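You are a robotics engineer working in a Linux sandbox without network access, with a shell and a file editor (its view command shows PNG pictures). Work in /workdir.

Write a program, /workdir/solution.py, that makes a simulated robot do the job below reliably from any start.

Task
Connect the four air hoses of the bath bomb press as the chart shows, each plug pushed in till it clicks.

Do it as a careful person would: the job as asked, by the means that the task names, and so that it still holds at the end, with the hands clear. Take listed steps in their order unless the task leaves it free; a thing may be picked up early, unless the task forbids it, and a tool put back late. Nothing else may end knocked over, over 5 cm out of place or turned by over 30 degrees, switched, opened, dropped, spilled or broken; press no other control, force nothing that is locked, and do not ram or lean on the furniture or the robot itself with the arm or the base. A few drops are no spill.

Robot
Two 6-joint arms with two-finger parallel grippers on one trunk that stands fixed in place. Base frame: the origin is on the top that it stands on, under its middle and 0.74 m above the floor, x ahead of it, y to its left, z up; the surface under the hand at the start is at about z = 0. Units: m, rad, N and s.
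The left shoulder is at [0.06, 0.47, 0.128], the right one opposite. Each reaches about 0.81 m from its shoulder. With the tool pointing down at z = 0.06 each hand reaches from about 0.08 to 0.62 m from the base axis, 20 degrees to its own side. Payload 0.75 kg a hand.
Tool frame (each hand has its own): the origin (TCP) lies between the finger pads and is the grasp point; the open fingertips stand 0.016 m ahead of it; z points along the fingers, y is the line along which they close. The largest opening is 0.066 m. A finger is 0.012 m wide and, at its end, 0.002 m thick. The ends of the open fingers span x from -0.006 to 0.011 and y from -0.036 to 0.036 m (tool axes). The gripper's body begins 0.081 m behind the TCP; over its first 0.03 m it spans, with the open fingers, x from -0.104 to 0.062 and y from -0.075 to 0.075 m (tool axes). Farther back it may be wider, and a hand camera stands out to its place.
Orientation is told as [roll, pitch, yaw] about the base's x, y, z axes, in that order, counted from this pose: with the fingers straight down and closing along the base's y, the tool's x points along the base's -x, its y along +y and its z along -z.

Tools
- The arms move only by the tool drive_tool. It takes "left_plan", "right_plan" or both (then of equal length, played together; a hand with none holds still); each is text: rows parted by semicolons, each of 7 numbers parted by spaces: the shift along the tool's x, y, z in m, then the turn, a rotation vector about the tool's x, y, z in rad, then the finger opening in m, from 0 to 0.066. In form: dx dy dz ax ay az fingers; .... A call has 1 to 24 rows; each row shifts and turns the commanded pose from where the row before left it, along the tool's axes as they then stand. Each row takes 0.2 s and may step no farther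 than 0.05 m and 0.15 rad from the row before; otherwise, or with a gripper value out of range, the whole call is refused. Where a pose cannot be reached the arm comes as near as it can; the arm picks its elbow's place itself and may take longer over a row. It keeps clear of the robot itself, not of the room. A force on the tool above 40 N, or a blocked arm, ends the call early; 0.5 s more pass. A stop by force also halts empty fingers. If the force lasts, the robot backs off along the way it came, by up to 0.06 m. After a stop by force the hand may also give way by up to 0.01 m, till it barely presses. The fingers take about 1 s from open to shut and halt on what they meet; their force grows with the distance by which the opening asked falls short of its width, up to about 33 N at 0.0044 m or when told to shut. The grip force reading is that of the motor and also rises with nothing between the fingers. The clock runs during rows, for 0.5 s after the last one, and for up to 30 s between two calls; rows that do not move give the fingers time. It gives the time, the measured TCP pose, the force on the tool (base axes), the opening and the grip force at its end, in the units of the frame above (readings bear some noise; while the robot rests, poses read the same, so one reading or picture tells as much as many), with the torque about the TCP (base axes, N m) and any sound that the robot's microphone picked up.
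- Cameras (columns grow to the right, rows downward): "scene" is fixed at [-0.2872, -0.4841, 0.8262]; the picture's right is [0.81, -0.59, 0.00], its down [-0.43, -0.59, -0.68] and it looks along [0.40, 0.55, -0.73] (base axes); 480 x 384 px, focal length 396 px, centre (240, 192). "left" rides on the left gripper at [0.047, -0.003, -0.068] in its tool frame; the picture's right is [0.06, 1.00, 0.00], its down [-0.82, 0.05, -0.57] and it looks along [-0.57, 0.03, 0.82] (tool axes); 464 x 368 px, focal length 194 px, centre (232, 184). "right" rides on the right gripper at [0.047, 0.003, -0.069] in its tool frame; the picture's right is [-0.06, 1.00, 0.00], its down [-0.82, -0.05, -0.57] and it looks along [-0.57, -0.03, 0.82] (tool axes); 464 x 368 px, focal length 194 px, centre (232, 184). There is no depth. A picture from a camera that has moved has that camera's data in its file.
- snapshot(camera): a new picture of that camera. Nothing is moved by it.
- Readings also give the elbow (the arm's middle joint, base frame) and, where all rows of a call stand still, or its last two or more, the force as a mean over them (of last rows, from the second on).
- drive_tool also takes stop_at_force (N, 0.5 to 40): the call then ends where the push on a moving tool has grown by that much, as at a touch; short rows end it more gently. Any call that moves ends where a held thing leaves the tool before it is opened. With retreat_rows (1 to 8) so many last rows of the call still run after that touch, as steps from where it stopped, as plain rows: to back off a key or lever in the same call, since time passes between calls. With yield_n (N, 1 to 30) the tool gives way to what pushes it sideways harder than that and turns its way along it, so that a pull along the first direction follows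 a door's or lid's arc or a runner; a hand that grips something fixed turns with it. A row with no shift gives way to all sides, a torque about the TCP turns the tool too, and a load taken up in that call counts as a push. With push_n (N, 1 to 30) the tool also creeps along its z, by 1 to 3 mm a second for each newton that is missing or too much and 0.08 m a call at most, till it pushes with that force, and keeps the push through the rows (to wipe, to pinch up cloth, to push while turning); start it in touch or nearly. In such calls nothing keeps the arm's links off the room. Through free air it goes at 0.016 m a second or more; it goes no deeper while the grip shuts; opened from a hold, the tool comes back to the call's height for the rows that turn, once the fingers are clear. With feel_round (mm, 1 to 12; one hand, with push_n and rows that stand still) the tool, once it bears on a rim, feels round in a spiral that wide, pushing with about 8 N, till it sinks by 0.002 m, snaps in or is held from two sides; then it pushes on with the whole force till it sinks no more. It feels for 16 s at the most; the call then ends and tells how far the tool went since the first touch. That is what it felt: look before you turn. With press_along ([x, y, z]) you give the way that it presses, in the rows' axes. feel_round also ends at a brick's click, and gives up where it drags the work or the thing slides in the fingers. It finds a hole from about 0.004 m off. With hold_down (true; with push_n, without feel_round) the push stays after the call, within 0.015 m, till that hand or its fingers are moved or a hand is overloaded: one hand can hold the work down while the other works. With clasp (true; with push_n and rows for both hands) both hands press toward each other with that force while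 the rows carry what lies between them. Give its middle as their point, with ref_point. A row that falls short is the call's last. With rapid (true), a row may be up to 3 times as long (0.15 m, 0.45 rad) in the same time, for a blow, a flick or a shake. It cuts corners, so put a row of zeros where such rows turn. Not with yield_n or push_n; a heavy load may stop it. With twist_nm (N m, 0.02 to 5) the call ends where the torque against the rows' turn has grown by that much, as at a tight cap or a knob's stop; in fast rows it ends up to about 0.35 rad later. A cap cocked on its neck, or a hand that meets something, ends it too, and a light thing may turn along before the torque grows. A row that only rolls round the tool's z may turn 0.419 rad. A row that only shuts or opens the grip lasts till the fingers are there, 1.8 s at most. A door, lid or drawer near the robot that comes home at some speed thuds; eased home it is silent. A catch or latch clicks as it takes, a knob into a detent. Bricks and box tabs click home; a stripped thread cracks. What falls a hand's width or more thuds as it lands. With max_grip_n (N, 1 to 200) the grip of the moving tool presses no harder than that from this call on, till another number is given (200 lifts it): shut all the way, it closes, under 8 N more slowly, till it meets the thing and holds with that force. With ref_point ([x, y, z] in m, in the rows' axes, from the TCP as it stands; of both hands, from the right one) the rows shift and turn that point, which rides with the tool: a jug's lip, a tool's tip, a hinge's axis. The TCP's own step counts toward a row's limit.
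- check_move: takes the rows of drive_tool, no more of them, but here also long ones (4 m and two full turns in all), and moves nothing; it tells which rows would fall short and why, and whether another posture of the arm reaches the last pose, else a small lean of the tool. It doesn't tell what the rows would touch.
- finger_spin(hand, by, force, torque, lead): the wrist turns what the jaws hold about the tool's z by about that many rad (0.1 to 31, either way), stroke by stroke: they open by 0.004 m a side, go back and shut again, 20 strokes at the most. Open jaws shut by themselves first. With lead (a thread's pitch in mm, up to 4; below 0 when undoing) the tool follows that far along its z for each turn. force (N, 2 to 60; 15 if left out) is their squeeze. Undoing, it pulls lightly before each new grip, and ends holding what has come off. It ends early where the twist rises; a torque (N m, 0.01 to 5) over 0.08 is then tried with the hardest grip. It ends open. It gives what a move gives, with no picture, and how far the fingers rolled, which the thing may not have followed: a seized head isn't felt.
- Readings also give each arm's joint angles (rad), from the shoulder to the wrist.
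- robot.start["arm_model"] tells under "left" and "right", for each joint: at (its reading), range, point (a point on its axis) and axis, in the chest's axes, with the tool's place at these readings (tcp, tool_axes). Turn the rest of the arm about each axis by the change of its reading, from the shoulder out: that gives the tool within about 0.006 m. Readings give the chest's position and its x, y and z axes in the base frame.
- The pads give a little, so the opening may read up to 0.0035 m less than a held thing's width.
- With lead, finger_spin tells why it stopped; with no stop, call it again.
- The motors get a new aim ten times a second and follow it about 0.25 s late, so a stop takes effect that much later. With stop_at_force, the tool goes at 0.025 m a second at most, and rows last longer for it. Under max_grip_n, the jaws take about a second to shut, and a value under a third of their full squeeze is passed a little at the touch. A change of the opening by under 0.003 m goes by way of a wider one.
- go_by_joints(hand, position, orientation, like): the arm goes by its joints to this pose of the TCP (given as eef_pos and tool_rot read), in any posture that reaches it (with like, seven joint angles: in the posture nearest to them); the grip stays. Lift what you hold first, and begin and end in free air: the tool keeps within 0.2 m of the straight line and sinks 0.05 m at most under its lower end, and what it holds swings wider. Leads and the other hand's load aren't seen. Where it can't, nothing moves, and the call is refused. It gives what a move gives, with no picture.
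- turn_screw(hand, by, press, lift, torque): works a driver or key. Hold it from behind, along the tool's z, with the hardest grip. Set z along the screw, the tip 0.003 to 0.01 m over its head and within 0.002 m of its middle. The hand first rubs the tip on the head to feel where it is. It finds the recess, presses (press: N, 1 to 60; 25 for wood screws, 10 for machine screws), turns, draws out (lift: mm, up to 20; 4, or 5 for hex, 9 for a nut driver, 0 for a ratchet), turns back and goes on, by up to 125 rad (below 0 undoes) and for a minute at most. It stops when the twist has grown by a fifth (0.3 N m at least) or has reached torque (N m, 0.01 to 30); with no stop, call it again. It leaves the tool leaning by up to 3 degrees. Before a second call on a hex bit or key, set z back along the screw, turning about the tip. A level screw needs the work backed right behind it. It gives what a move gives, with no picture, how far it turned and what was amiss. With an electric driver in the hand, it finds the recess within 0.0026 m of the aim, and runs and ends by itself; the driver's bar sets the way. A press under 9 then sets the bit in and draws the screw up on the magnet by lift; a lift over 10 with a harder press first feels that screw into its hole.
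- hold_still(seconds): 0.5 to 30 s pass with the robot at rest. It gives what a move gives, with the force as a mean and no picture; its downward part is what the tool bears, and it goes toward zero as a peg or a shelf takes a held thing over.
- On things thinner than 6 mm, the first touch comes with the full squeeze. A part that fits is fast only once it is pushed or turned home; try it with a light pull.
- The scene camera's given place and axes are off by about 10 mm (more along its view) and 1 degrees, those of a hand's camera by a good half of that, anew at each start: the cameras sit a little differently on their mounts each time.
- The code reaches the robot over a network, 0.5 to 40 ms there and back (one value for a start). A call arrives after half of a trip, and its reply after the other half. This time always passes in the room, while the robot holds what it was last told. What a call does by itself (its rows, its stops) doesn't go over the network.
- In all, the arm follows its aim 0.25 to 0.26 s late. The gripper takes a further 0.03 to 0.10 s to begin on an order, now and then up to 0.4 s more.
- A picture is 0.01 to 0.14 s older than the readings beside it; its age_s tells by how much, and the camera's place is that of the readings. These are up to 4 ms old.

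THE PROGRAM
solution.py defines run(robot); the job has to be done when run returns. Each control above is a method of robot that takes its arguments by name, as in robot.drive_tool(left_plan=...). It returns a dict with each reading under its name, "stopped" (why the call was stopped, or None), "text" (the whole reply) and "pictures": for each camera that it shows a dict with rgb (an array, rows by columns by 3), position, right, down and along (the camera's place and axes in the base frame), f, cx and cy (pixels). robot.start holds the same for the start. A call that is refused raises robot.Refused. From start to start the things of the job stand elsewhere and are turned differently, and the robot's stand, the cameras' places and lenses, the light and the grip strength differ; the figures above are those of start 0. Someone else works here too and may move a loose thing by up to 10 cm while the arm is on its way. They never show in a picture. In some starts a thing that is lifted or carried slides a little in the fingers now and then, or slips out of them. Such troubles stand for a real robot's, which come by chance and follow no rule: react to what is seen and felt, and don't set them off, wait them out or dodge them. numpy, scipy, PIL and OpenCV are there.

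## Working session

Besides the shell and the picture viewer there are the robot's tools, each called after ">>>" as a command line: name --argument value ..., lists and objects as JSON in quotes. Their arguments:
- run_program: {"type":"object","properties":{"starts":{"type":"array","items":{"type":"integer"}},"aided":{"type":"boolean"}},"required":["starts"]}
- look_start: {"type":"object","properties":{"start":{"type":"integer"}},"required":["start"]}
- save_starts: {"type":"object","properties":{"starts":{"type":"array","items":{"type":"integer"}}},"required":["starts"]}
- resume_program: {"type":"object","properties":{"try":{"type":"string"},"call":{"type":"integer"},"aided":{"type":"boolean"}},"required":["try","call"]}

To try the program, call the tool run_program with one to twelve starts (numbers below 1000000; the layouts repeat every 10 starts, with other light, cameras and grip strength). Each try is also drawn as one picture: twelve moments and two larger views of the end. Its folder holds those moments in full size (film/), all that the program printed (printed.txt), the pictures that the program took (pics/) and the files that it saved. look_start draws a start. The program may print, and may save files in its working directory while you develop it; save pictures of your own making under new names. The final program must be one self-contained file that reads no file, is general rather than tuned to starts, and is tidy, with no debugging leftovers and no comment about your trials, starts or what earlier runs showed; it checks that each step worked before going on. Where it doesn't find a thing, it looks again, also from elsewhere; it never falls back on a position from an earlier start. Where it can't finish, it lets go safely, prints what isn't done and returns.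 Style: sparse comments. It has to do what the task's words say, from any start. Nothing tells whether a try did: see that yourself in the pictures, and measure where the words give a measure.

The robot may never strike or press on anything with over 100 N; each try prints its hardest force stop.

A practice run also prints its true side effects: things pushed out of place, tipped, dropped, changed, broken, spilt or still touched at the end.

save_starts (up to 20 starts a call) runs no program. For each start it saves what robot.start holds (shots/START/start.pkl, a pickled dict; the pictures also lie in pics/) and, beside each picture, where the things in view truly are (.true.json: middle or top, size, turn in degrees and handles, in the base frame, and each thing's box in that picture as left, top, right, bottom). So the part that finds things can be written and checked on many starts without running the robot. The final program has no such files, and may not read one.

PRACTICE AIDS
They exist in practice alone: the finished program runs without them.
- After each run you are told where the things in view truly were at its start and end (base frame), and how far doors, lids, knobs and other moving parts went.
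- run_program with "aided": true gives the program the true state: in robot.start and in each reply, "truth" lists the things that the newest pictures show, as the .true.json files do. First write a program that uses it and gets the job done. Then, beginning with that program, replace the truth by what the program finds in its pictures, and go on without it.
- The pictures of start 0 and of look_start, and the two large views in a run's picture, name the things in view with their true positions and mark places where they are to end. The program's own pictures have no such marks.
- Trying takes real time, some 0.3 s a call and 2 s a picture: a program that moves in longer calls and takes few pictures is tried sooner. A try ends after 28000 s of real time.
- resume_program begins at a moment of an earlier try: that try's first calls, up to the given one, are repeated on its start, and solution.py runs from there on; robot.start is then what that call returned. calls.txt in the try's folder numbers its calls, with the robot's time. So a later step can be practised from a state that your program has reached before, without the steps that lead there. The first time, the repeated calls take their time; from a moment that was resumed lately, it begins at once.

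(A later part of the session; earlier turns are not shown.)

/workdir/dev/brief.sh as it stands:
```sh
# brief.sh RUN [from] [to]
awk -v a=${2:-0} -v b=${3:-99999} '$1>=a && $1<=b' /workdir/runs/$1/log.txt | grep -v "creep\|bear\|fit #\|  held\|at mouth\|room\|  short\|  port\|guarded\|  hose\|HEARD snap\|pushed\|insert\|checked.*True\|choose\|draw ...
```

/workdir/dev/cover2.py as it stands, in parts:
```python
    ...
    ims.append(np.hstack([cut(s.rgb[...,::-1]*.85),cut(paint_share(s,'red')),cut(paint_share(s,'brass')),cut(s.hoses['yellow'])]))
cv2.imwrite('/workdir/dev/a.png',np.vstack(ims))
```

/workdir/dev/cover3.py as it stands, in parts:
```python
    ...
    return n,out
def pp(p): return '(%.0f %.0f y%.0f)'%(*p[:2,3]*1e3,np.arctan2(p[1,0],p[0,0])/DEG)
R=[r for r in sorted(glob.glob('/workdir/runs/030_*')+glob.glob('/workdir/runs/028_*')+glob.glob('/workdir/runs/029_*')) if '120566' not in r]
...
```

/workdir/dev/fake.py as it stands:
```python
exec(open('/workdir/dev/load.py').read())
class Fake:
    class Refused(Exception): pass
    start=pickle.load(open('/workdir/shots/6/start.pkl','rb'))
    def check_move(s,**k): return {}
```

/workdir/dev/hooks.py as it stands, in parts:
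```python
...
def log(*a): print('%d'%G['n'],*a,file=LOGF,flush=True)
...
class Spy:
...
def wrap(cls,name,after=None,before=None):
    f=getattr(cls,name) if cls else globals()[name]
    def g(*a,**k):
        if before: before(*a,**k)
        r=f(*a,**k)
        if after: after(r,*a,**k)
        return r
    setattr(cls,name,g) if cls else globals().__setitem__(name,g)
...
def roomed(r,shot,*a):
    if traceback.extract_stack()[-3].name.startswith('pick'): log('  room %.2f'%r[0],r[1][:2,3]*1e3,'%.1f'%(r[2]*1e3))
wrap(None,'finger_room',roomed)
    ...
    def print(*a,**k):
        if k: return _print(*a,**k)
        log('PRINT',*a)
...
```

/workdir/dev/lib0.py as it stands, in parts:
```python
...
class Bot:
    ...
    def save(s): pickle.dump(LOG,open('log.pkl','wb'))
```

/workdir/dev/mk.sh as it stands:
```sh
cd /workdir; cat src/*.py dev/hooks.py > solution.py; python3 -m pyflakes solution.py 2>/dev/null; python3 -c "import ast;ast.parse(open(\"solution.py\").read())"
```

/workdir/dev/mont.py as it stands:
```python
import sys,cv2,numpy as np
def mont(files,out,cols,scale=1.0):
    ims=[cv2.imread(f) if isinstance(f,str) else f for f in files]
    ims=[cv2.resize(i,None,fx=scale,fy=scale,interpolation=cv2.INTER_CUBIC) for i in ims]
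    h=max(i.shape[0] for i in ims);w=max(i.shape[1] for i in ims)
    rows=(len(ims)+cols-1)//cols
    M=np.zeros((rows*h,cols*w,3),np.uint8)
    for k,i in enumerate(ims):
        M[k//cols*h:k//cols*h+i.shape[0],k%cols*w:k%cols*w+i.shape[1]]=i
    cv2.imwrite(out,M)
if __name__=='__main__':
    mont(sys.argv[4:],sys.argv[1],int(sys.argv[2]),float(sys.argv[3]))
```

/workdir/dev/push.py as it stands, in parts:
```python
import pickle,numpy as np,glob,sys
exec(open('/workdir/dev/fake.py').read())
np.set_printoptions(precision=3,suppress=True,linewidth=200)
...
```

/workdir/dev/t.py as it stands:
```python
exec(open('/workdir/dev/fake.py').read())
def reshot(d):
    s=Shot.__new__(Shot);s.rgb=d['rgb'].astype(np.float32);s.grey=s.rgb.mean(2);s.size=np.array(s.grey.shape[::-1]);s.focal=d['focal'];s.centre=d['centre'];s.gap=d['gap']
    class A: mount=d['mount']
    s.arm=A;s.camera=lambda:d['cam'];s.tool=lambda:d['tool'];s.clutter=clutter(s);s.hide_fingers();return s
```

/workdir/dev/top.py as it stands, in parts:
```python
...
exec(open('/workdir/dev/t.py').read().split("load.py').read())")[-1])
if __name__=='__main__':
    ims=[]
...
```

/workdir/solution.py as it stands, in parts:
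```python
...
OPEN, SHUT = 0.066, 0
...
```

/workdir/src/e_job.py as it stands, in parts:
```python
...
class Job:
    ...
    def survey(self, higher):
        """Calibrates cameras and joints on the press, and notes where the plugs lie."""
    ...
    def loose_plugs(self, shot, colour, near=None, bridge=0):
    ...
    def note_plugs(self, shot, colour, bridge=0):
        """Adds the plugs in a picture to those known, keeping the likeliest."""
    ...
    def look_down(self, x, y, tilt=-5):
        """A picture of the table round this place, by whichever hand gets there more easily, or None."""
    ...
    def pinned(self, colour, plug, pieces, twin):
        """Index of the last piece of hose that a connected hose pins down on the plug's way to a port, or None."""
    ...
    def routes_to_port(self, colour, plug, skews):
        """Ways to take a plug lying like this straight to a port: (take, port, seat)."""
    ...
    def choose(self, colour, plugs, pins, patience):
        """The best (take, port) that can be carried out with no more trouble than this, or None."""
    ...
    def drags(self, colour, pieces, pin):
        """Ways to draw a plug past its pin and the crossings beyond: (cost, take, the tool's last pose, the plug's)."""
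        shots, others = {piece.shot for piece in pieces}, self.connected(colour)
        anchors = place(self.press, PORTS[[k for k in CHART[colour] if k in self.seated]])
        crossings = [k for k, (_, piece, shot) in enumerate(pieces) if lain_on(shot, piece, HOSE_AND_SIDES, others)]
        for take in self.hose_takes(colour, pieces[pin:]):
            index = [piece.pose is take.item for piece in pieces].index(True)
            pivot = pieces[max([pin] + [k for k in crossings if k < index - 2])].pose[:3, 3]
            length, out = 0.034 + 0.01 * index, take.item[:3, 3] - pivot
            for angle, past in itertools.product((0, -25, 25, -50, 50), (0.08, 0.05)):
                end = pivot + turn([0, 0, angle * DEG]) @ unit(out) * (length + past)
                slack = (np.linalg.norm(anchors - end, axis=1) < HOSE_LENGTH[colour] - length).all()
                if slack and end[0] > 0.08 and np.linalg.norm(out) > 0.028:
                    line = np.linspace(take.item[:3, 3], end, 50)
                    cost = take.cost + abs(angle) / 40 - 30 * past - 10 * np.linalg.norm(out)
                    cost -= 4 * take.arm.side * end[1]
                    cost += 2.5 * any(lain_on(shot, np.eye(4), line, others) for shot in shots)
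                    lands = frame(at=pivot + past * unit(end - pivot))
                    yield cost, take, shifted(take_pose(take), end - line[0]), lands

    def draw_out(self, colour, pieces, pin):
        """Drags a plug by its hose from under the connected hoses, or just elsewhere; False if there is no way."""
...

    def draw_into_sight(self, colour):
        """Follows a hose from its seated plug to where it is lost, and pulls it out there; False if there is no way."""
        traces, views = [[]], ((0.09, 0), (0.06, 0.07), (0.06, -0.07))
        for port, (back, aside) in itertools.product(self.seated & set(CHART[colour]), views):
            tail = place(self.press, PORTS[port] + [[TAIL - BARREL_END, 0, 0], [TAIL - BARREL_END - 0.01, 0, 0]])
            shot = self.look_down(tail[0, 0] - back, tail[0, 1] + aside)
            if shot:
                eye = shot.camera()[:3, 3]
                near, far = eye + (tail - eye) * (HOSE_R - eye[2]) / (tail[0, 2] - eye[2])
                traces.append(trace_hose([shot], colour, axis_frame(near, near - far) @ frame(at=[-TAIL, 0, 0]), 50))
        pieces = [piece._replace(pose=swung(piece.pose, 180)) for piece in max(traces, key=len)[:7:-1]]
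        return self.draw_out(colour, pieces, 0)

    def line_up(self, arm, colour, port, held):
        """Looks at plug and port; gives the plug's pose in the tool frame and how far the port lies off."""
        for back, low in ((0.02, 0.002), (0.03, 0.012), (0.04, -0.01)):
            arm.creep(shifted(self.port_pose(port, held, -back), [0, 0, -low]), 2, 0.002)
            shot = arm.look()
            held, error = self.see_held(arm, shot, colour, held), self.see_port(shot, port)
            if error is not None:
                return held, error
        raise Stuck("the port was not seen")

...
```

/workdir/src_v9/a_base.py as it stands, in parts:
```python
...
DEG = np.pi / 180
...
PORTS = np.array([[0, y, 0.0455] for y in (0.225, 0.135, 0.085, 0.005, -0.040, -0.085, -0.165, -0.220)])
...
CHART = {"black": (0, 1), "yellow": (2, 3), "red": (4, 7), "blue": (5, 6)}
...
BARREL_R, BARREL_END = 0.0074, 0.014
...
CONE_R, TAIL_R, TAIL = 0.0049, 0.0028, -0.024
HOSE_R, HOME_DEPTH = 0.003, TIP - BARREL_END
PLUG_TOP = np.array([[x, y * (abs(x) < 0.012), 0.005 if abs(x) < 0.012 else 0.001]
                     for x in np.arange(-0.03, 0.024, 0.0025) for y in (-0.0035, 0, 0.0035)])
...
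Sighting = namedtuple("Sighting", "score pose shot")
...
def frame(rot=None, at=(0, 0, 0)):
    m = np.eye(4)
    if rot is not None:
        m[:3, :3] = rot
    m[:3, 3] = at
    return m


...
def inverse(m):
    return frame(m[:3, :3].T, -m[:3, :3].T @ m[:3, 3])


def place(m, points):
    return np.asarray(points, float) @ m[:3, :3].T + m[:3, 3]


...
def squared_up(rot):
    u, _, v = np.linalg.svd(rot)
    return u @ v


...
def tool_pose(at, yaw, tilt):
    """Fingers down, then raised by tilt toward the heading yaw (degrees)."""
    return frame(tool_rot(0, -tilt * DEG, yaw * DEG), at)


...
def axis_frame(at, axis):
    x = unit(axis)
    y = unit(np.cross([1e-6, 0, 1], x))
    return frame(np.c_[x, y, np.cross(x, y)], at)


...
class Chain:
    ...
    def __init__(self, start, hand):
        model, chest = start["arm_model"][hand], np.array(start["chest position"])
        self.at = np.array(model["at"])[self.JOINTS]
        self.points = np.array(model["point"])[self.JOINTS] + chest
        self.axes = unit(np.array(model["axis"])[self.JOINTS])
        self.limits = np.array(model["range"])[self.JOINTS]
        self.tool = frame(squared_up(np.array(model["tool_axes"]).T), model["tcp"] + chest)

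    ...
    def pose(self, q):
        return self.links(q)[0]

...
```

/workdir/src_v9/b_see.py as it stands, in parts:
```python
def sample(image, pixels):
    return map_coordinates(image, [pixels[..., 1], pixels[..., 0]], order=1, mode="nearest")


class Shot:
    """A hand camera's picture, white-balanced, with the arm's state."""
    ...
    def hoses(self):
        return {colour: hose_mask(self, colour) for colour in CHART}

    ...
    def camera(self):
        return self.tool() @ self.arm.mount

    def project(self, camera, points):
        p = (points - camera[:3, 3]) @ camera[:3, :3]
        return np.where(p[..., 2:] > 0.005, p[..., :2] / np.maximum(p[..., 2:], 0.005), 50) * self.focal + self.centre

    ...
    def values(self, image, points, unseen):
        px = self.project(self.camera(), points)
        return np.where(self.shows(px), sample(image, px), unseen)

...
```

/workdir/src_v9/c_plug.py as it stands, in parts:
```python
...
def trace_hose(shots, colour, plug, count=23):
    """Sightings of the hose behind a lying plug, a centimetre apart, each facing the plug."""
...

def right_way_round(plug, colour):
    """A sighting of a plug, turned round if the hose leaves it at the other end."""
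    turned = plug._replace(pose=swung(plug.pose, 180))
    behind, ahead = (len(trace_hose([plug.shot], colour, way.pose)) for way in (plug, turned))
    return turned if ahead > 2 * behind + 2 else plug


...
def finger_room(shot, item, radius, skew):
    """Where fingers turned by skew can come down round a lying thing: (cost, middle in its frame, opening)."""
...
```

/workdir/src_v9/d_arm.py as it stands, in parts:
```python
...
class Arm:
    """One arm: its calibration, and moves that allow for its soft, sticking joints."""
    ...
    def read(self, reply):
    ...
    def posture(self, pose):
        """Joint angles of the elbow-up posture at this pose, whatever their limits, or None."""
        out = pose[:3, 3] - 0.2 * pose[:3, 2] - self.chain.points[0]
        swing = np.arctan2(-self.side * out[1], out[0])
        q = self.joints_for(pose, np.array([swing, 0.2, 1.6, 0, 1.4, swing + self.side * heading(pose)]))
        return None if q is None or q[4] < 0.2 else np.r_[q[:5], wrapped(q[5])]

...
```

```bash
cd /workdir; cat dev/load.py; cat > dev/replay.py <<'E'
# offline calibration of a clean try from its saved pictures
exec(open('/workdir/dev/fake.py').read())
import glob,json,os,sys
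from PIL import Image
def replay(run,start):
    Fake.start=pickle.load(open(f'/workdir/shots/{start}/start.pkl','rb'))
    job=Job(Fake()); nominal={a.hand:a.mount.copy() for a in job.arms}
    def shot(n):
        f=glob.glob(f'/workdir/runs/{run}/pics/{n:03d}_*.json')[0]; hand=f.split('_')[-1][:-5]; a=job.arms[hand=='right']
        p=json.load(open(f)); p['rgb']=np.array(Image.open(f[:-4]+'png').convert('RGB'))
        cam=frame(squared_up(np.c_[p['right'],p['down'],p['along']]),p['position']); tool=cam@inverse(nominal[hand])
        keep=a.offsets; a.offsets=np.zeros(12); q=a.posture(tool); a.offsets=keep
        return Shot(a,p,q,0.066)
    ns=sorted(int(os.path.basename(f).split('_')[0]) for f in glob.glob(f'/workdir/runs/{run}/pics/*.json'))[3:17]
    queue=iter(ns)
    Arm.look=lambda s:shot(next(queue)); job.park=job.make_room=job.shift=lambda *a:None
    job.survey(0); del job.park,job.make_room,job.shift
    return job,shot
if __name__=='__main__':
    job,shot=replay('041_start566795',566795)
    print(job.press); 
    open('/workdir/dev/known566795.py','w').write('KNOWN=%r\nKNOWN_P=%r\n'%({a.hand:(a.offsets.tolist(),a.mount.tolist()) for a in job.arms},job.press.tolist()))
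    job.seated={0,1,2,3,4,5,7}
    for n in (787,790,793,810):
        s=shot(n); pl=job.loose_plugs(s,'blue'); print(n,[(round(p.score,2),p.pose[:3,3].round(3),len(trace_hose([s],'blue',p.pose))) for p in pl])
E
python3 dev/replay.py
```

```text
import glob,sys,pickle,os
sys.path.insert(0,'/workdir/dev')
from mont import mont
exec(compile(''.join(open(f).read() for f in sorted(glob.glob('/workdir/src/*.py'))),'/tmp/all.py','exec'))
open('/tmp/all.py','w').write(''.join(open(f).read() for f in sorted(glob.glob('/workdir/src/*.py'))))
np.set_printoptions(precision=4,suppress=True,linewidth=200)
[[ 0.9996 -0.0292  0.      0.2941]
 [ 0.0292  0.9996  0.     -0.035 ]
 [ 0.      0.      1.      0.    ]
 [ 0.      0.      0.      1.    ]]
787 [(np.float32(0.95), array([0.25 , 0.129, 0.007]), 2)]
790 []
793 []
810 [(np.float32(0.96), array([0.25 , 0.129, 0.007]), 2)]
```

```bash
cd /workdir; cat > dev/x7.py <<'E'
__name__='x'
exec(open('/workdir/dev/replay.py').read())
import time
job,shot=replay('041_start566795',566795); job.seated={0,1,2,3,4,5,7}
def hose_in_space(shots, colour, press):
    """Sightings of a hose, lying or hanging, where the pictures from several places agree on it."""
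    grid = np.mgrid[-0.24:-0.05:0.002, -0.34:0.34:0.002, HOSE_R:0.07:0.004].reshape(3, -1).T
    points = place(press, grid)
    votes = np.array([shot.values(shot.hoses[colour], points, np.nan) for shot in shots])
    points = points[((votes > 0.5).sum(0) >= 3) & ~(votes < 0.5).any(0)]
    pieces = []
    for point in points:
        near = points[np.linalg.norm(points - point, axis=1) < 0.012]
        middle = near.mean(0)
        spread, axes = np.linalg.eigh(np.cov(near[:, :2].T, bias=True))
        if spread[1] > max(5 * spread[0], 0.005 ** 2) and all(np.linalg.norm(middle - p.pose[:3, 3]) > 0.01 for p in pieces):
            shot = max(shots, key=lambda s: s.values(s.hoses[colour], near, 0).sum())
            pieces.append(Sighting(1, axis_frame(middle, [*axes[:, 1], 0]), shot))
    return pieces,points
for ns in ((787,790,793),(787,790,793,797,800,803),(787,790,793,807,810,813,816)):
    S=[shot(n) for n in ns]; t=time.time(); pieces,pts=hose_in_space(S,'blue',job.press)
    print(ns,len(pts),'%.1fs'%(time.time()-t),[tuple(s.camera()[:3,3].round(2)) for s in S])
    for p in sorted(pieces,key=lambda p:p.pose[1,3]): print('   ',(p.pose[:3,3]*1e3).round(),round(np.degrees(np.arctan2(p.pose[1,0],p.pose[0,0]))))
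E
python3 dev/x7.py 2>&1 | sed 's/np.float64//g'
```

```text
(787, 790, 793) 281 0.5s [((0.15), (0.15), (0.22)), ((0.19), (0.05), (0.22)), ((0.11), (-0.04), (0.22))]
    [219. -52.  41.] 99
    [218. -41.  42.] 89
    [218. -32.  46.] 88
    [218. -20.  46.] 84
    [217.  -5.  45.] 102
    [213.  10.  42.] 111
    [209.  22.  37.] 108
(787, 790, 793, 797, 800, 803) 519 1.0s [((0.15), (0.15), (0.22)), ((0.19), (0.05), (0.22)), ((0.11), (-0.04), (0.22)), ((0.13), (-0.12), (0.2)), ((0.16), (-0.05), (0.2)), ((0.16), (-0.18), (0.2))]
    [241. -96.  47.] 114
    [235. -86.  47.] 123
    [228. -74.  42.] 124
    [222. -64.  40.] 113
    [219. -53.  41.] 101
    [218. -42.  42.] 89
    [218. -33.  44.] 87
    [218. -23.  47.] 85
    [217.  -5.  44.] 101
    [213.  10.  41.] 111
    [209.  21.  36.] 107
    [208.  32.  31.] 95
    [207.  42.  30.] 89
    [207.  51.  36.] 89
    [209.  56.  27.] 87
    [207.  61.  39.] 79
    [210.  72.  40.] 73
(787, 790, 793, 807, 810, 813, 816) 514 1.2s [((0.15), (0.15), (0.22)), ((0.19), (0.05), (0.22)), ((0.11), (-0.04), (0.22)), ((0.15), (0.2), (0.22)), ((0.15), (0.15), (0.22)), ((0.19), (0.05), (0.22)), ((0.11), (-0.04), (0.23))]
    [ 243. -103.   48.] 90
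    [239. -92.  47.] 119
    [233. -82.  47.] 126
    [227. -73.  42.] 123
    [222. -64.  40.] 113
    [219. -53.  41.] 101
    [218. -41.  42.] 89
    [218. -31.  44.] 86
    [219. -20.  45.] 88
    [217.  -5.  46.] 102
    [212.  13.  42.] 113
    [209.  22.  37.] 107
    [207.  33.  31.] 93
    [208.  44.  30.] 85
    [207.  53.  35.] 88
    [209.  64.  36.] 76
    [211.  74.  40.] 73
    [214.  83.  43.] 63
```

```bash
cd /workdir; cat > dev/x8.py <<'E'
__name__='x'
exec(open('/workdir/dev/replay.py').read())
job,shot=replay('041_start566795',566795); job.seated={0,1,2,3,4,7}
job.make_room=lambda a:None
for a in job.arms: a.q=a.aim=a.posture(tool_pose([0.18,0.1*a.side,0.14],0,0))
def pp(p): return '(%.0f %.0f y%.0f)'%(*p[:2,3]*1e3,np.arctan2(p[1,0],p[0,0])/DEG)
for ns in ((492,),(555,),(555,559),(608,),(608,614,618),(689,)):
    job.lying['blue']=[]
    for n in ns: job.note_plugs(shot(n),'blue')
    plugs=job.lying['blue']; hoses=[trace_hose([p.shot],'blue',p.pose) for p in plugs]
    twins=hoses[::-1] if len(hoses)==2 else [[]]
    pins=[job.pinned('blue',*e) for e in zip(plugs,hoses,twins)]
    print(ns,[('%.2f'%p.score,pp(p.pose),len(h),k,'room %.2f'%finger_room(p.shot,p.pose,BARREL_R,0)[0],len(list(job.routes_to_port('blue',p.pose,(0,-10,10,-20,20,-30,30))))) for p,h,k in zip(plugs,hoses,pins)])
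    c=job.choose('blue',plugs,pins,5.5) if plugs else None; print('   choice',c and (c[0].arm.hand,pp(c[0].item),c[0].skew,c[1]))
E
python3 dev/x8.py 2>&1 | sed 's/np.float64//g'
```

```text
(492,) [('0.75', '(159 -88 y-98)', 13, 0, 'room 0.00', 16)]
   choice ('right', '(159 -88 y-98)', 20, 6)
(555,) [('0.98', '(112 -80 y-105)', 10, 0, 'room 0.02', 16), ('0.93', '(176 40 y0)', 0, 0, 'room 1.00', 28)]
   choice ('right', '(112 -80 y-105)', 30, 6)
(555, 559) [('0.98', '(112 -80 y-105)', 10, 0, 'room 0.02', 16), ('0.93', '(176 40 y0)', 0, 0, 'room 1.00', 28)]
   choice ('right', '(112 -80 y-105)', 30, 6)
(608,) [('1.00', '(164 28 y-150)', 3, 0, 'room 1.08', 16), ('0.89', '(186 57 y-52)', 0, None, 'room 0.63', 10)]
   choice ('right', '(164 28 y-150)', -30, 5)
(608, 614, 618) [('1.00', '(162 27 y-150)', 13, 0, 'room 0.59', 16), ('0.89', '(186 57 y-52)', 0, None, 'room 0.63', 10)]
   choice ('right', '(162 27 y-150)', -20, 5)
(689,) [('1.00', '(156 38 y-135)', 23, None, 'room 0.02', 10), ('0.61', '(252 147 y-38)', 0, None, 'room 0.16', 0)]
   choice ('right', '(156 38 y-135)', -10, 5)
```

```bash
cd /workdir; cat > dev/x9.py <<'E'
__name__='x'
exec(open('/workdir/dev/replay.py').read())
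job,shot=replay('041_start566795',566795); job.seated={0,1,2,3,4,7}
tiles=[]
for n in (555,608,614):
    s=shot(n)
    for p in job.loose_plugs(s,'blue')[:2]:
        px=s.project(s.camera(),place(p.pose,PLUG_TOP)); c=px.mean(0).round().astype(int)
        x0,y0=np.clip(c-45,0,s.size-90)
        im=cv2.resize((np.clip(s.rgb[y0:y0+90,x0:x0+90]*0.85,0,1)*255).astype(np.uint8),None,fx=5,fy=5,interpolation=cv2.INTER_CUBIC)
        hit=s.values(s.hoses['yellow'],place(p.pose,PLUG_TOP),0)>0.7
        for q,h in zip(px[1::3],hit[1::3]): cv2.circle(im,tuple(((q-[x0,y0]+.5)*5).round().astype(int)),2,(255,0,255) if h else (0,255,0),-1)
        tiles.append(im)
        m=s.hoses['yellow']>0; r=s.rgb[...,1]/s.rgb[...,0]
        print(n,'hose g/r',np.percentile(r[m],[10,50,90]),'hit',sample(r,px[1::3][hit[1::3]]),PLUG_TOP[1::3][hit[1::3],0])
W=np.zeros((900,1350,3),np.uint8)
for i,t in enumerate(tiles[:6]): W[450*(i//3):450*(i//3)+450,450*(i%3):450*(i%3)+450]=t
Image.fromarray(W).save('/workdir/dev/a.png')
E
python3 dev/x9.py 2>&1
```

```text
555 hose g/r [0.8351 0.8651 0.9022] hit [0.9041 0.8486 0.8575 0.8819 0.8887] [-0.0275 -0.025  -0.0225 -0.02   -0.0175]
555 hose g/r [0.8351 0.8651 0.9022] hit [0.7696 0.791  0.7921] [0.0175 0.02   0.0225]
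608 hose g/r [0.8446 0.8794 0.9112] hit [0.9442 0.9337 0.8872] [0.0175 0.02   0.0225]
608 hose g/r [0.8446 0.8794 0.9112] hit [] []
614 hose g/r [0.8404 0.8712 0.9104] hit [] []
614 hose g/r [0.8404 0.8712 0.9104] hit [] []
```

View /workdir/dev/a.png

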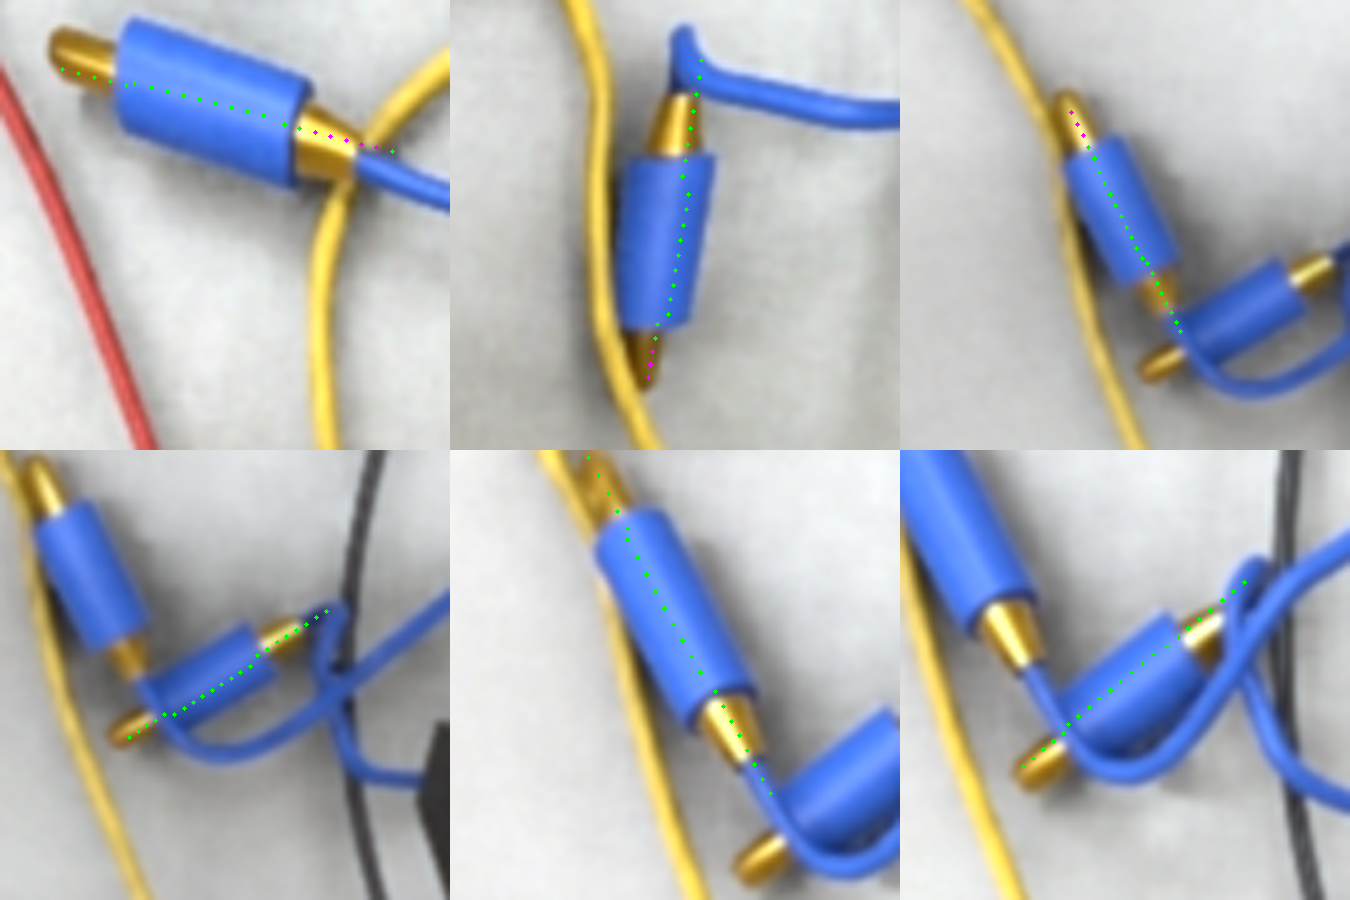

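```bash
cd /workdir; python3 - <<'E'
import re
p='src/c_plug.py'; s=open(p).read()
new='''def trace_in_space(shots, colour, press, start):
    """Sightings of a lying or hanging hose from start on, where pictures from several places agree on it."""
    points = place(press, np.mgrid[-0.26:-0.04:0.002, -0.34:0.34:0.002, HOSE_R:0.07:0.004].reshape(3, -1).T)
    votes = np.array([shot.values(shot.hoses[colour], points, np.nan) for shot in shots])
    points, pieces = points[(votes > 0.5).sum(0) >= 3 + 2 * (votes < 0.5).sum(0)], []
    while True:
        points = points[np.hypot(*(points - start)[:, :2].T) > 0.009]
        away = np.linalg.norm(points - start, axis=1)
        if away.min(initial=1) > 0.04:
            return pieces
        near = points[np.hypot(*(points - points[away.argmin()])[:, :2].T) < 0.005]
        middle, shot = near.mean(0), max(shots, key=lambda s: s.values(s.hoses[colour], near, 0).sum())
        # A hanging hose is placed a little low, so that the fingers reach well round it.
        piece = axis_frame([*middle[:2], max(middle[2] - 0.008, HOSE_R)], (middle - start) * [1, 1, 0])
        pieces.append(Sighting(1, piece, shot))
        start = middle


def right_way_round('''
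s=s.replace('def right_way_round(',new,1); open(p,'w').write(s)
p='src/e_job.py'; s=open(p).read()
a=s.index('    def draw_into_sight('); b=s.index('    def line_up(')
s=s[:a]+'''    def draw_into_sight(self, colour):
        """Follows a hose from its seated plug to where it is lost, and pulls it out there; False if there is no way."""
        pieces = []
        for port in self.seated & set(CHART[colour]):
            tail = place(self.press, PORTS[port] + [TAIL - BARREL_END, 0, 0])
            y = np.mean([tail[1]] + [plug.pose[1, 3] for plug in self.lying[colour]])
            views = itertools.product((-0.06, 0.06), (0.05, 0.085, 0.12))
            shots = [shot for aside, back in views if (shot := self.look_down(tail[0] - back, y + aside))]
            pieces = trace_in_space(shots, colour, self.press, tail)[:5:-1] if shots else []
        return self.draw_out(colour, pieces, 0)

'''+s[b:]
s=s.replace('''            pivot = pieces[max([pin] + [k for k in crossings if k < index - 2])].pose[:3, 3]
            length, out = 0.034 + 0.01 * index, take.item[:3, 3] - pivot
''','''            pivot = np.r_[pieces[max([pin] + [k for k in crossings if k < index - 2])].pose[:2, 3], HOSE_R]
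            length, out = 0.034 + 0.01 * index, (take.item[:3, 3] - pivot) * [1, 1, 0]
''',1)
s=s.replace('''                    cost -= 4 * take.arm.side * end[1]
''','''                    cost += 40 * max(place(inverse(self.press), end)[0] + 0.11, 0) - 4 * take.arm.side * end[1]
''',1)
open(p,'w').write(s)
E
diff -r src src_v9 | head -5; cat > dev/x10.py <<'E'
__name__='x'
exec(open('/workdir/dev/replay.py').read())
import time
job,shot=replay('041_start566795',566795); job.seated={0,1,2,3,4,5,7}
job.make_room=lambda a:None
for a in job.arms: a.q=a.aim=a.posture(tool_pose([0.18,0.1*a.side,0.14],0,0))
def pp(p): return '(%.0f %.0f %.0f y%.0f)'%(*p[:3,3]*1e3,np.arctan2(p[1,0],p[0,0])/DEG)
job.move=lambda c,t,e,l:print('MOVE',t.arm.hand,pp(t.item),t.skew,t.tilt,'to',pp(e),'lands',pp(l))
for ns in ((787,790,793,797,800,803),(787,790,793,807,810,813,816)):
    S=[shot(n) for n in ns]
    for colour,port in (('blue',5),('yellow',2),('black',1),('red',4)):
        t=time.time(); pieces=trace_in_space(S,colour,job.press,place(job.press,PORTS[port]+[TAIL-BARREL_END,0,0]))
        print(colour,len(pieces),'%.1fs'%(time.time()-t),*[pp(p.pose) for p in pieces[::1 if colour=='blue' else 3]])
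        if colour=='blue': job.draw_out(colour,pieces[:5:-1],0)
E
python3 dev/x10.py
```

```text
diff -r src/c_plug.py src_v9/c_plug.py
188,205d187
< def trace_in_space(shots, colour, press, start):
<     """Sightings of a lying or hanging hose from start on, where pictures from several places agree on it."""
<     points = place(press, np.mgrid[-0.26:-0.04:0.002, -0.34:0.34:0.002, HOSE_R:0.07:0.004].reshape(3, -1).T)
blue 19 1.1s (247 -120 36 y173) (247 -108 33 y92) (242 -97 38 y113) (236 -87 40 y121) (230 -77 35 y124) (224 -68 32 y122) (220 -57 31 y112) (218 -45 33 y98) (218 -34 35 y88) (220 -23 33 y81) (219 -12 35 y95) (216 -1 37 y105) (213 10 34 y104) (209 21 28 y112) (207 32 22 y100) (208 43 19 y84) (208 55 24 y93) (209 67 28 y84) (212 79 34 y77)
MOVE right (213 10 34 y104) 0 0 to (153 -50 17 y-76) lands (192 33 3 y0)
yellow 0 0.6s
black 0 0.7s
red 10 0.7s (224 -80 28 y-174) (188 -92 11 y-165) (151 -102 3 y-163) (117 -111 3 y-162)
blue 19 1.3s (249 -115 34 y147) (245 -104 35 y109) (240 -93 39 y112) (234 -83 39 y122) (228 -74 34 y125) (222 -63 32 y118) (219 -51 32 y105) (219 -39 32 y87) (219 -27 34 y90) (219 -15 38 y91) (217 -4 37 y98) (214 7 36 y107) (210 18 32 y111) (207 30 23 y102) (208 43 20 y87) (208 54 24 y92) (209 67 28 y82) (212 79 34 y78) (218 89 35 y60)
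MOVE right (210 18 32 y111) 0 0 to (126 -56 17 y-69) lands (176 20 3 y0)
yellow 13 0.6s (242 49 37 y-179) (192 26 8 y-155) (157 18 3 y-172) (127 1 3 y-141) (108 -24 3 y-110)
black 1 0.7s (246 110 59 y120)
red 8 0.7s (225 -80 29 y-173) (192 -90 12 y-160) (160 -101 3 y-160)
```

```bash
cd /workdir; cat > dev/hook566795.py <<'E'
def _survey(s,higher):
    for a in s.arms:
        a.offsets,a.mount=map(np.array,KNOWN[a.hand]);a.opening=OPEN
    s.press=np.array(KNOWN_P);s.seated.update({0,1,2,3,4,5,7})
    keep=s.draw_out;s.draw_out=lambda c,pieces,pin:log('TRACE',c,len(pieces),*[pp(p.pose) for p in pieces[::3]])
    for c,k in (('black',1),('yellow',2),('red',4)):
        seated=set(s.seated);s.seated=(seated-set(CHART[c]))|{k};s.draw_into_sight(c);s.seated=seated
    del s.draw_out
Job.survey=_survey
E
bash dev/mk.sh; cat dev/known566795.py dev/hook566795.py >> solution.py; sed -n 730,733p runs/041_start566795/calls.txt
```

```text
730 905.2 s check_move
731 907.8 s drive_tool
732 907.9 s snapshot
733 908.1 s check_move
```

>>> resume_program --try "041_start566795" --call 731

```text
start 566795: the program ran to its end; ended at 1288 s after 353 calls; force stops 0; side effects: none; picture: runs/043_start566795/film.png
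truly, at the start (base frame, m): black air hose middle [0.11, 0.0, 0.003]; black hose plug middle [0.151, 0.114, 0.007], turned -29.0 degrees; black hose plug middle [0.186, 0.094, 0.007], turned -29.0 degrees; yellow air hose middle [0.242, -0.235, 0.004]; yellow hose plug middle [0.207, -0.122, 0.007], turned 9.0 degrees; yellow hose plug middle [0.247, -0.116, 0.007], turned 9.0 degrees; red air hose middle [0.061, -0.227, 0.003]; red hose plug middle [0.059, -0.079, 0.011], turned 1.0 degrees; red hose plug middle [0.102, -0.082, 0.008], turned -7.0 degrees; blue air hose middle [0.189, -0.301, 0.004]; blue hose plug middle [0.094, -0.349, 0.007], turned 108.0 degrees; blue hose plug middle [0.088, -0.318, 0.007], turned 115.0 degrees; bath bomb press middle [0.387, -0.033, 0.144], turned -89.0 degrees; kitchen roll middle [0.434, 0.39, 0.115], turned 110.0 degrees
truly, at the end (base frame, m): black air hose middle [0.172, 0.133, 0.016]; black hose plug middle [0.281, 0.19, 0.045], turned -87.0 degrees; black hose plug middle [0.284, 0.1, 0.045], turned -86.0 degrees; yellow air hose middle [0.183, -0.017, 0.019]; yellow hose plug middle [0.285, 0.05, 0.045], turned -88.0 degrees; yellow hose plug middle [0.287, -0.03, 0.045], turned -87.0 degrees; red air hose middle [0.152, -0.167, 0.014]; red hose plug middle [0.289, -0.075, 0.045], turned -88.0 degrees; red hose plug middle [0.292, -0.255, 0.045], turned -88.0 degrees; blue air hose middle [0.237, -0.172, 0.034]; blue hose plug middle [0.292, -0.2, 0.045], turned -85.0 degrees; blue hose plug middle [0.29, -0.12, 0.045], turned -88.0 degrees; kitchen roll middle [0.434, 0.39, 0.115], turned 110.0 degrees; box lid middle [0.444, 0.54, 0.057], turned -95.0 degrees; gift box middle [0.444, 0.54, 0.029], turned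 -95.0 degrees; bath bomb press middle [0.387, -0.033, 0.144], turned -89.0 degrees
seated 8 cpu 24
```

```bash
cd /workdir; ls runs | tail -3; bash dev/brief.sh 043_start566795 | cut -c1-200; grep TRACE runs/043_start566795/log.txt | cut -c1-400
```

```text
041_start610139
041_start621246
043_start566795
2 DRAW INTO SIGHT
20 TRACE black 0
20 DRAW INTO SIGHT
38 TRACE yellow 19 (217.8 -50.5 22.2 y33) (190.2 -66.5 11.4 y15) (157.0 -74.8 4.8 y4) (124.9 -69.0 3.0 y-42) (107.2 -40.
38 DRAW INTO SIGHT
57 TRACE red 8 (76.8 -129.4 3.0 y-145) (108.9 -114.0 3.0 y-161) (144.1 -104.1 3.0 y-169)
82 find #25 blue ['0.97(252.0 129.0 y98)']
85   pinned None 2 (252.0 129.0 y98)
85 LAY ASIDE
88 DRAW OUT
88 drawn False
88 DRAW INTO SIGHT
108 DRAW OUT
115 take right (208.8 68.0 29.7 y81) 0 0 hose 0.2
127 pick None 0.0004 [0.2 2.6 1.9]
154 find #37 blue ['0.98(250.5 129.0 y98)']
157   pinned None 2 (250.5 129.0 y98)
157 LAY ASIDE
160 DRAW OUT
160 drawn False
160 DRAW INTO SIGHT
180 DRAW OUT
182 take left (213.5 81.3 34.7 y75) 180 0 hose 1.9
192 pick 0.0016 [1.  0.9 0.5]
252 find #51 blue ['0.70(145.5 61.5 y142)']
255   pinned None 0 (145.5 61.5 y142)
257 take right (145.5 61.5 y142) 0 32 plug 4.0
267 pick 0.0137 [-0.6 -1.4  3.3]
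310 PRINT blue plug clicked into ram UP
326 PRESS AT (294.1 -35.0 0.0 y2)
353 PRINT All four hoses are connected.
20 TRACE black 0
38 TRACE yellow 19 (217.8 -50.5 22.2 y33 p0.0) (190.2 -66.5 11.4 y15 p0.0) (157.0 -74.8 4.8 y4 p0.0) (124.9 -69.0 3.0 y-42 p0.0) (107.2 -40.5 3.0 y-88 p-0.0) (118.3 -7.8 3.0 y-138 p-0.0) (145.9 13.3 3.0 y-157 p-0.0)
57 TRACE red 8 (76.8 -129.4 3.0 y-145 p-0.0) (108.9 -114.0 3.0 y-161 p-0.0) (144.1 -104.1 3.0 y-169 p-0.0)
```

```bash
cd /workdir; cat > dev/x11.py <<'E'
exec(open('/workdir/dev/t.py').read())
from PIL import Image
D=pickle.load(open('/workdir/runs/043_start566795/shots.pkl','rb'))
S=[reshot(d) for d in D[:6]]; P=D[0]['P']
def pp(p): return '(%.0f %.0f %.0f y%.0f)'%(*p[:3,3]*1e3,np.arctan2(p[1,0],p[0,0])/DEG)
for port in (0,1):
    ps=trace_in_space(S,'black',P,place(P,PORTS[port]+[TAIL-BARREL_END,0,0])); print(port,len(ps),*[pp(p.pose) for p in ps])
W=np.zeros((368*2,464*3,3),np.uint8)
for i,s in enumerate(S):
    im=np.clip(s.rgb*0.8,0,1); im[s.hoses['black']>0]=[0,1,0]; W[368*(i//3):368*(i//3+1),464*(i%3):464*(i%3+1)]=im*255
Image.fromarray(W).save('/workdir/dev/a.png')
E
python3 dev/x11.py
```

```text
0 25 (238 188 29 y-176) (226 184 21 y-163) (214 180 13 y-160) (201 176 7 y-161) (190 172 5 y-161) (178 169 3 y-164) (167 166 3 y-166) (154 162 3 y-163) (143 159 3 y-165) (130 156 3 y-168) (119 154 3 y-169) (106 151 3 y-166) (94 146 3 y-160) (85 138 3 y-136) (83 127 3 y-101) (87 115 3 y-70) (95 108 3 y-41) (106 103 3 y-25) (118 99 3 y-18) (131 96 3 y-14) (142 94 3 y-11) (155 92 3 y-9) (166 91 4 y-2) (178 90 8 y-8) (190 90 13 y2)
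1 2 (243 85 53 y-123) (248 112 59 y80)
```

View /workdir/dev/a.png

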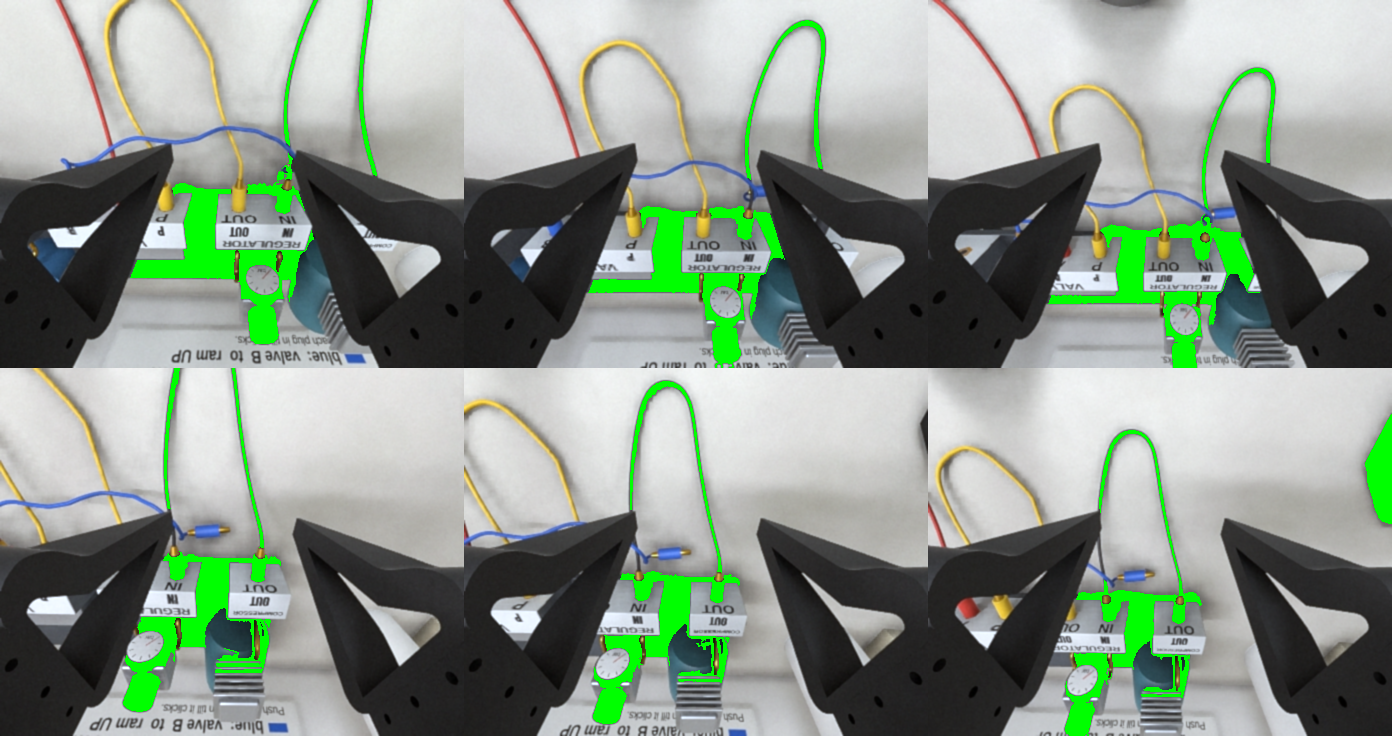

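```bash
cd /workdir; sed -i 's/np.mgrid\[-0.26:-0.04:0.002/np.mgrid[-0.26:-0.055:0.002/; s/if away.min(initial=1) > 0.04:/if away.min(initial=1) > (0.04 if pieces else 0.08):/' src/c_plug.py; sed -i 's/views = itertools.product((-0.06, 0.06), (0.05, 0.085, 0.12))/views = itertools.product((-0.04, 0.04), (0.05, 0.085, 0.12))/' src/e_job.py; python3 dev/x11.py | cut -c1-300; python3 dev/x10.py | cut -c1-200
python3 - <<'E'
import glob,re,collections
ok=collections.Counter();bad=collections.Counter()
for f in glob.glob('/workdir/runs/0[34]*/log.txt'):
    hose=False
    for l in open(f):
        if ' take ' in l: hose=' hose ' in l
        m=re.match(r'\d+ pick (None|\(.*\)) ([-\d.]+)',l)
        if m and hose: (bad if m[1]=='None' else ok)[round(float(m[2])*1e4)]+=1
print(sorted(ok.items()));print(sorted(bad.items()))
E
python3 dev/pickshots.py 043_start566795:115:127 043_start566795:182:192
```

```text
0 25 (229 186 22 y-172) (218 182 15 y-159) (206 177 10 y-160) (194 173 5 y-162) (182 170 3 y-165) (170 166 3 y-163) (158 163 3 y-163) (146 160 3 y-166) (134 157 3 y-167) (123 155 3 y-167) (111 152 3 y-168) (101 149 3 y-166) (90 144 3 y-151) (83 134 3 y-128) (84 123 3 y-87) (90 112 3 y-61) (99 106 3 
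1 1 (235 81 59 y-135)
blue 17 1.4s (241 -121 41 y178) (240 -94 40 y92) (234 -83 39 y116) (227 -73 34 y124) (222 -63 31 y119) (219 -52 32 y106) (219 -39 32 y90) (219 -27 35 y88) (219 -15 37 y88) (217 -4 37 y100) (214 7 35 y
MOVE right (207 29 23 y106) 0 0 to (133 -53 17 y-74) lands (171 7 3 y0)
yellow 19 0.8s (202 31 13 y-160) (169 19 3 y-165) (136 7 3 y-147) (112 -16 3 y-127) (130 -72 3 y-36) (165 -74 5 y6) (199 -61 14 y28)
black 8 0.8s (210 93 22 y-172) (174 90 7 y-178) (139 94 3 y174)
red 10 0.9s (224 -80 28 y-174) (188 -92 11 y-165) (151 -102 3 y-163) (117 -111 3 y-162)
blue 18 1.3s (240 -113 49 y155) (239 -92 40 y93) (233 -82 39 y121) (227 -73 35 y125) (222 -63 32 y116) (219 -51 32 y105) (219 -39 32 y87) (219 -27 34 y90) (219 -15 38 y91) (217 -4 37 y98) (214 7 36 y1
MOVE right (210 18 32 y111) 0 0 to (126 -56 17 y-69) lands (176 20 3 y0)
yellow 12 0.9s (234 47 32 y-176) (181 23 3 y-164) (146 14 3 y-160) (119 -6 3 y-140)
black 10 0.8s (214 93 24 y-172) (178 90 9 y-178) (143 94 3 y171) (106 104 3 y161)
red 8 0.9s (225 -80 29 y-173) (192 -90 12 y-160) (160 -101 3 y-160)
[(8, 1), (10, 1), (12, 1), (13, 1), (14, 2), (16, 3), (17, 1), (18, 6), (19, 6), (20, 3), (21, 3), (22, 15), (23, 19), (24, 11), (25, 13), (26, 6), (27, 4), (28, 4), (29, 2), (33, 1), (35, 1), (36, 2), (37, 1), (42, 1), (49, 1), (50, 1), (54, 1), (65, 1)]
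[(0, 7), (4, 1), (30, 1), (32, 1), (47, 1), (48, 1), (58, 1), (76, 1), (79, 1), (133, 1), (295, 5), (300, 2), (301, 2)]
4
```

```bash
cd /workdir; sed -i 's/(0.04 if pieces else 0.08)/(0.04 if len(pieces) > 2 else 0.08)/' src/c_plug.py; python3 dev/x11.py | cut -c1-200; cat >> dev/hooks.py <<'E'
wrap(Job,'move',None,lambda s,c,t,e,l:log('MOVE to',pp(e),'lands',pp(l)))
E
bash dev/mk.sh
```

```text
0 25 (229 186 22 y-172) (218 182 15 y-159) (206 177 10 y-160) (194 173 5 y-162) (182 170 3 y-165) (170 166 3 y-163) (158 163 3 y-163) (146 160 3 y-166) (134 157 3 y-167) (123 155 3 y-167) (111 152 3 y
1 26 (235 81 59 y-135) (190 90 13 y169) (178 90 8 y-178) (166 91 4 y172) (155 92 3 y178) (142 94 3 y171) (131 96 3 y169) (118 99 3 y166) (106 103 3 y162) (95 108 3 y155) (87 115 3 y139) (83 127 3 y110
```

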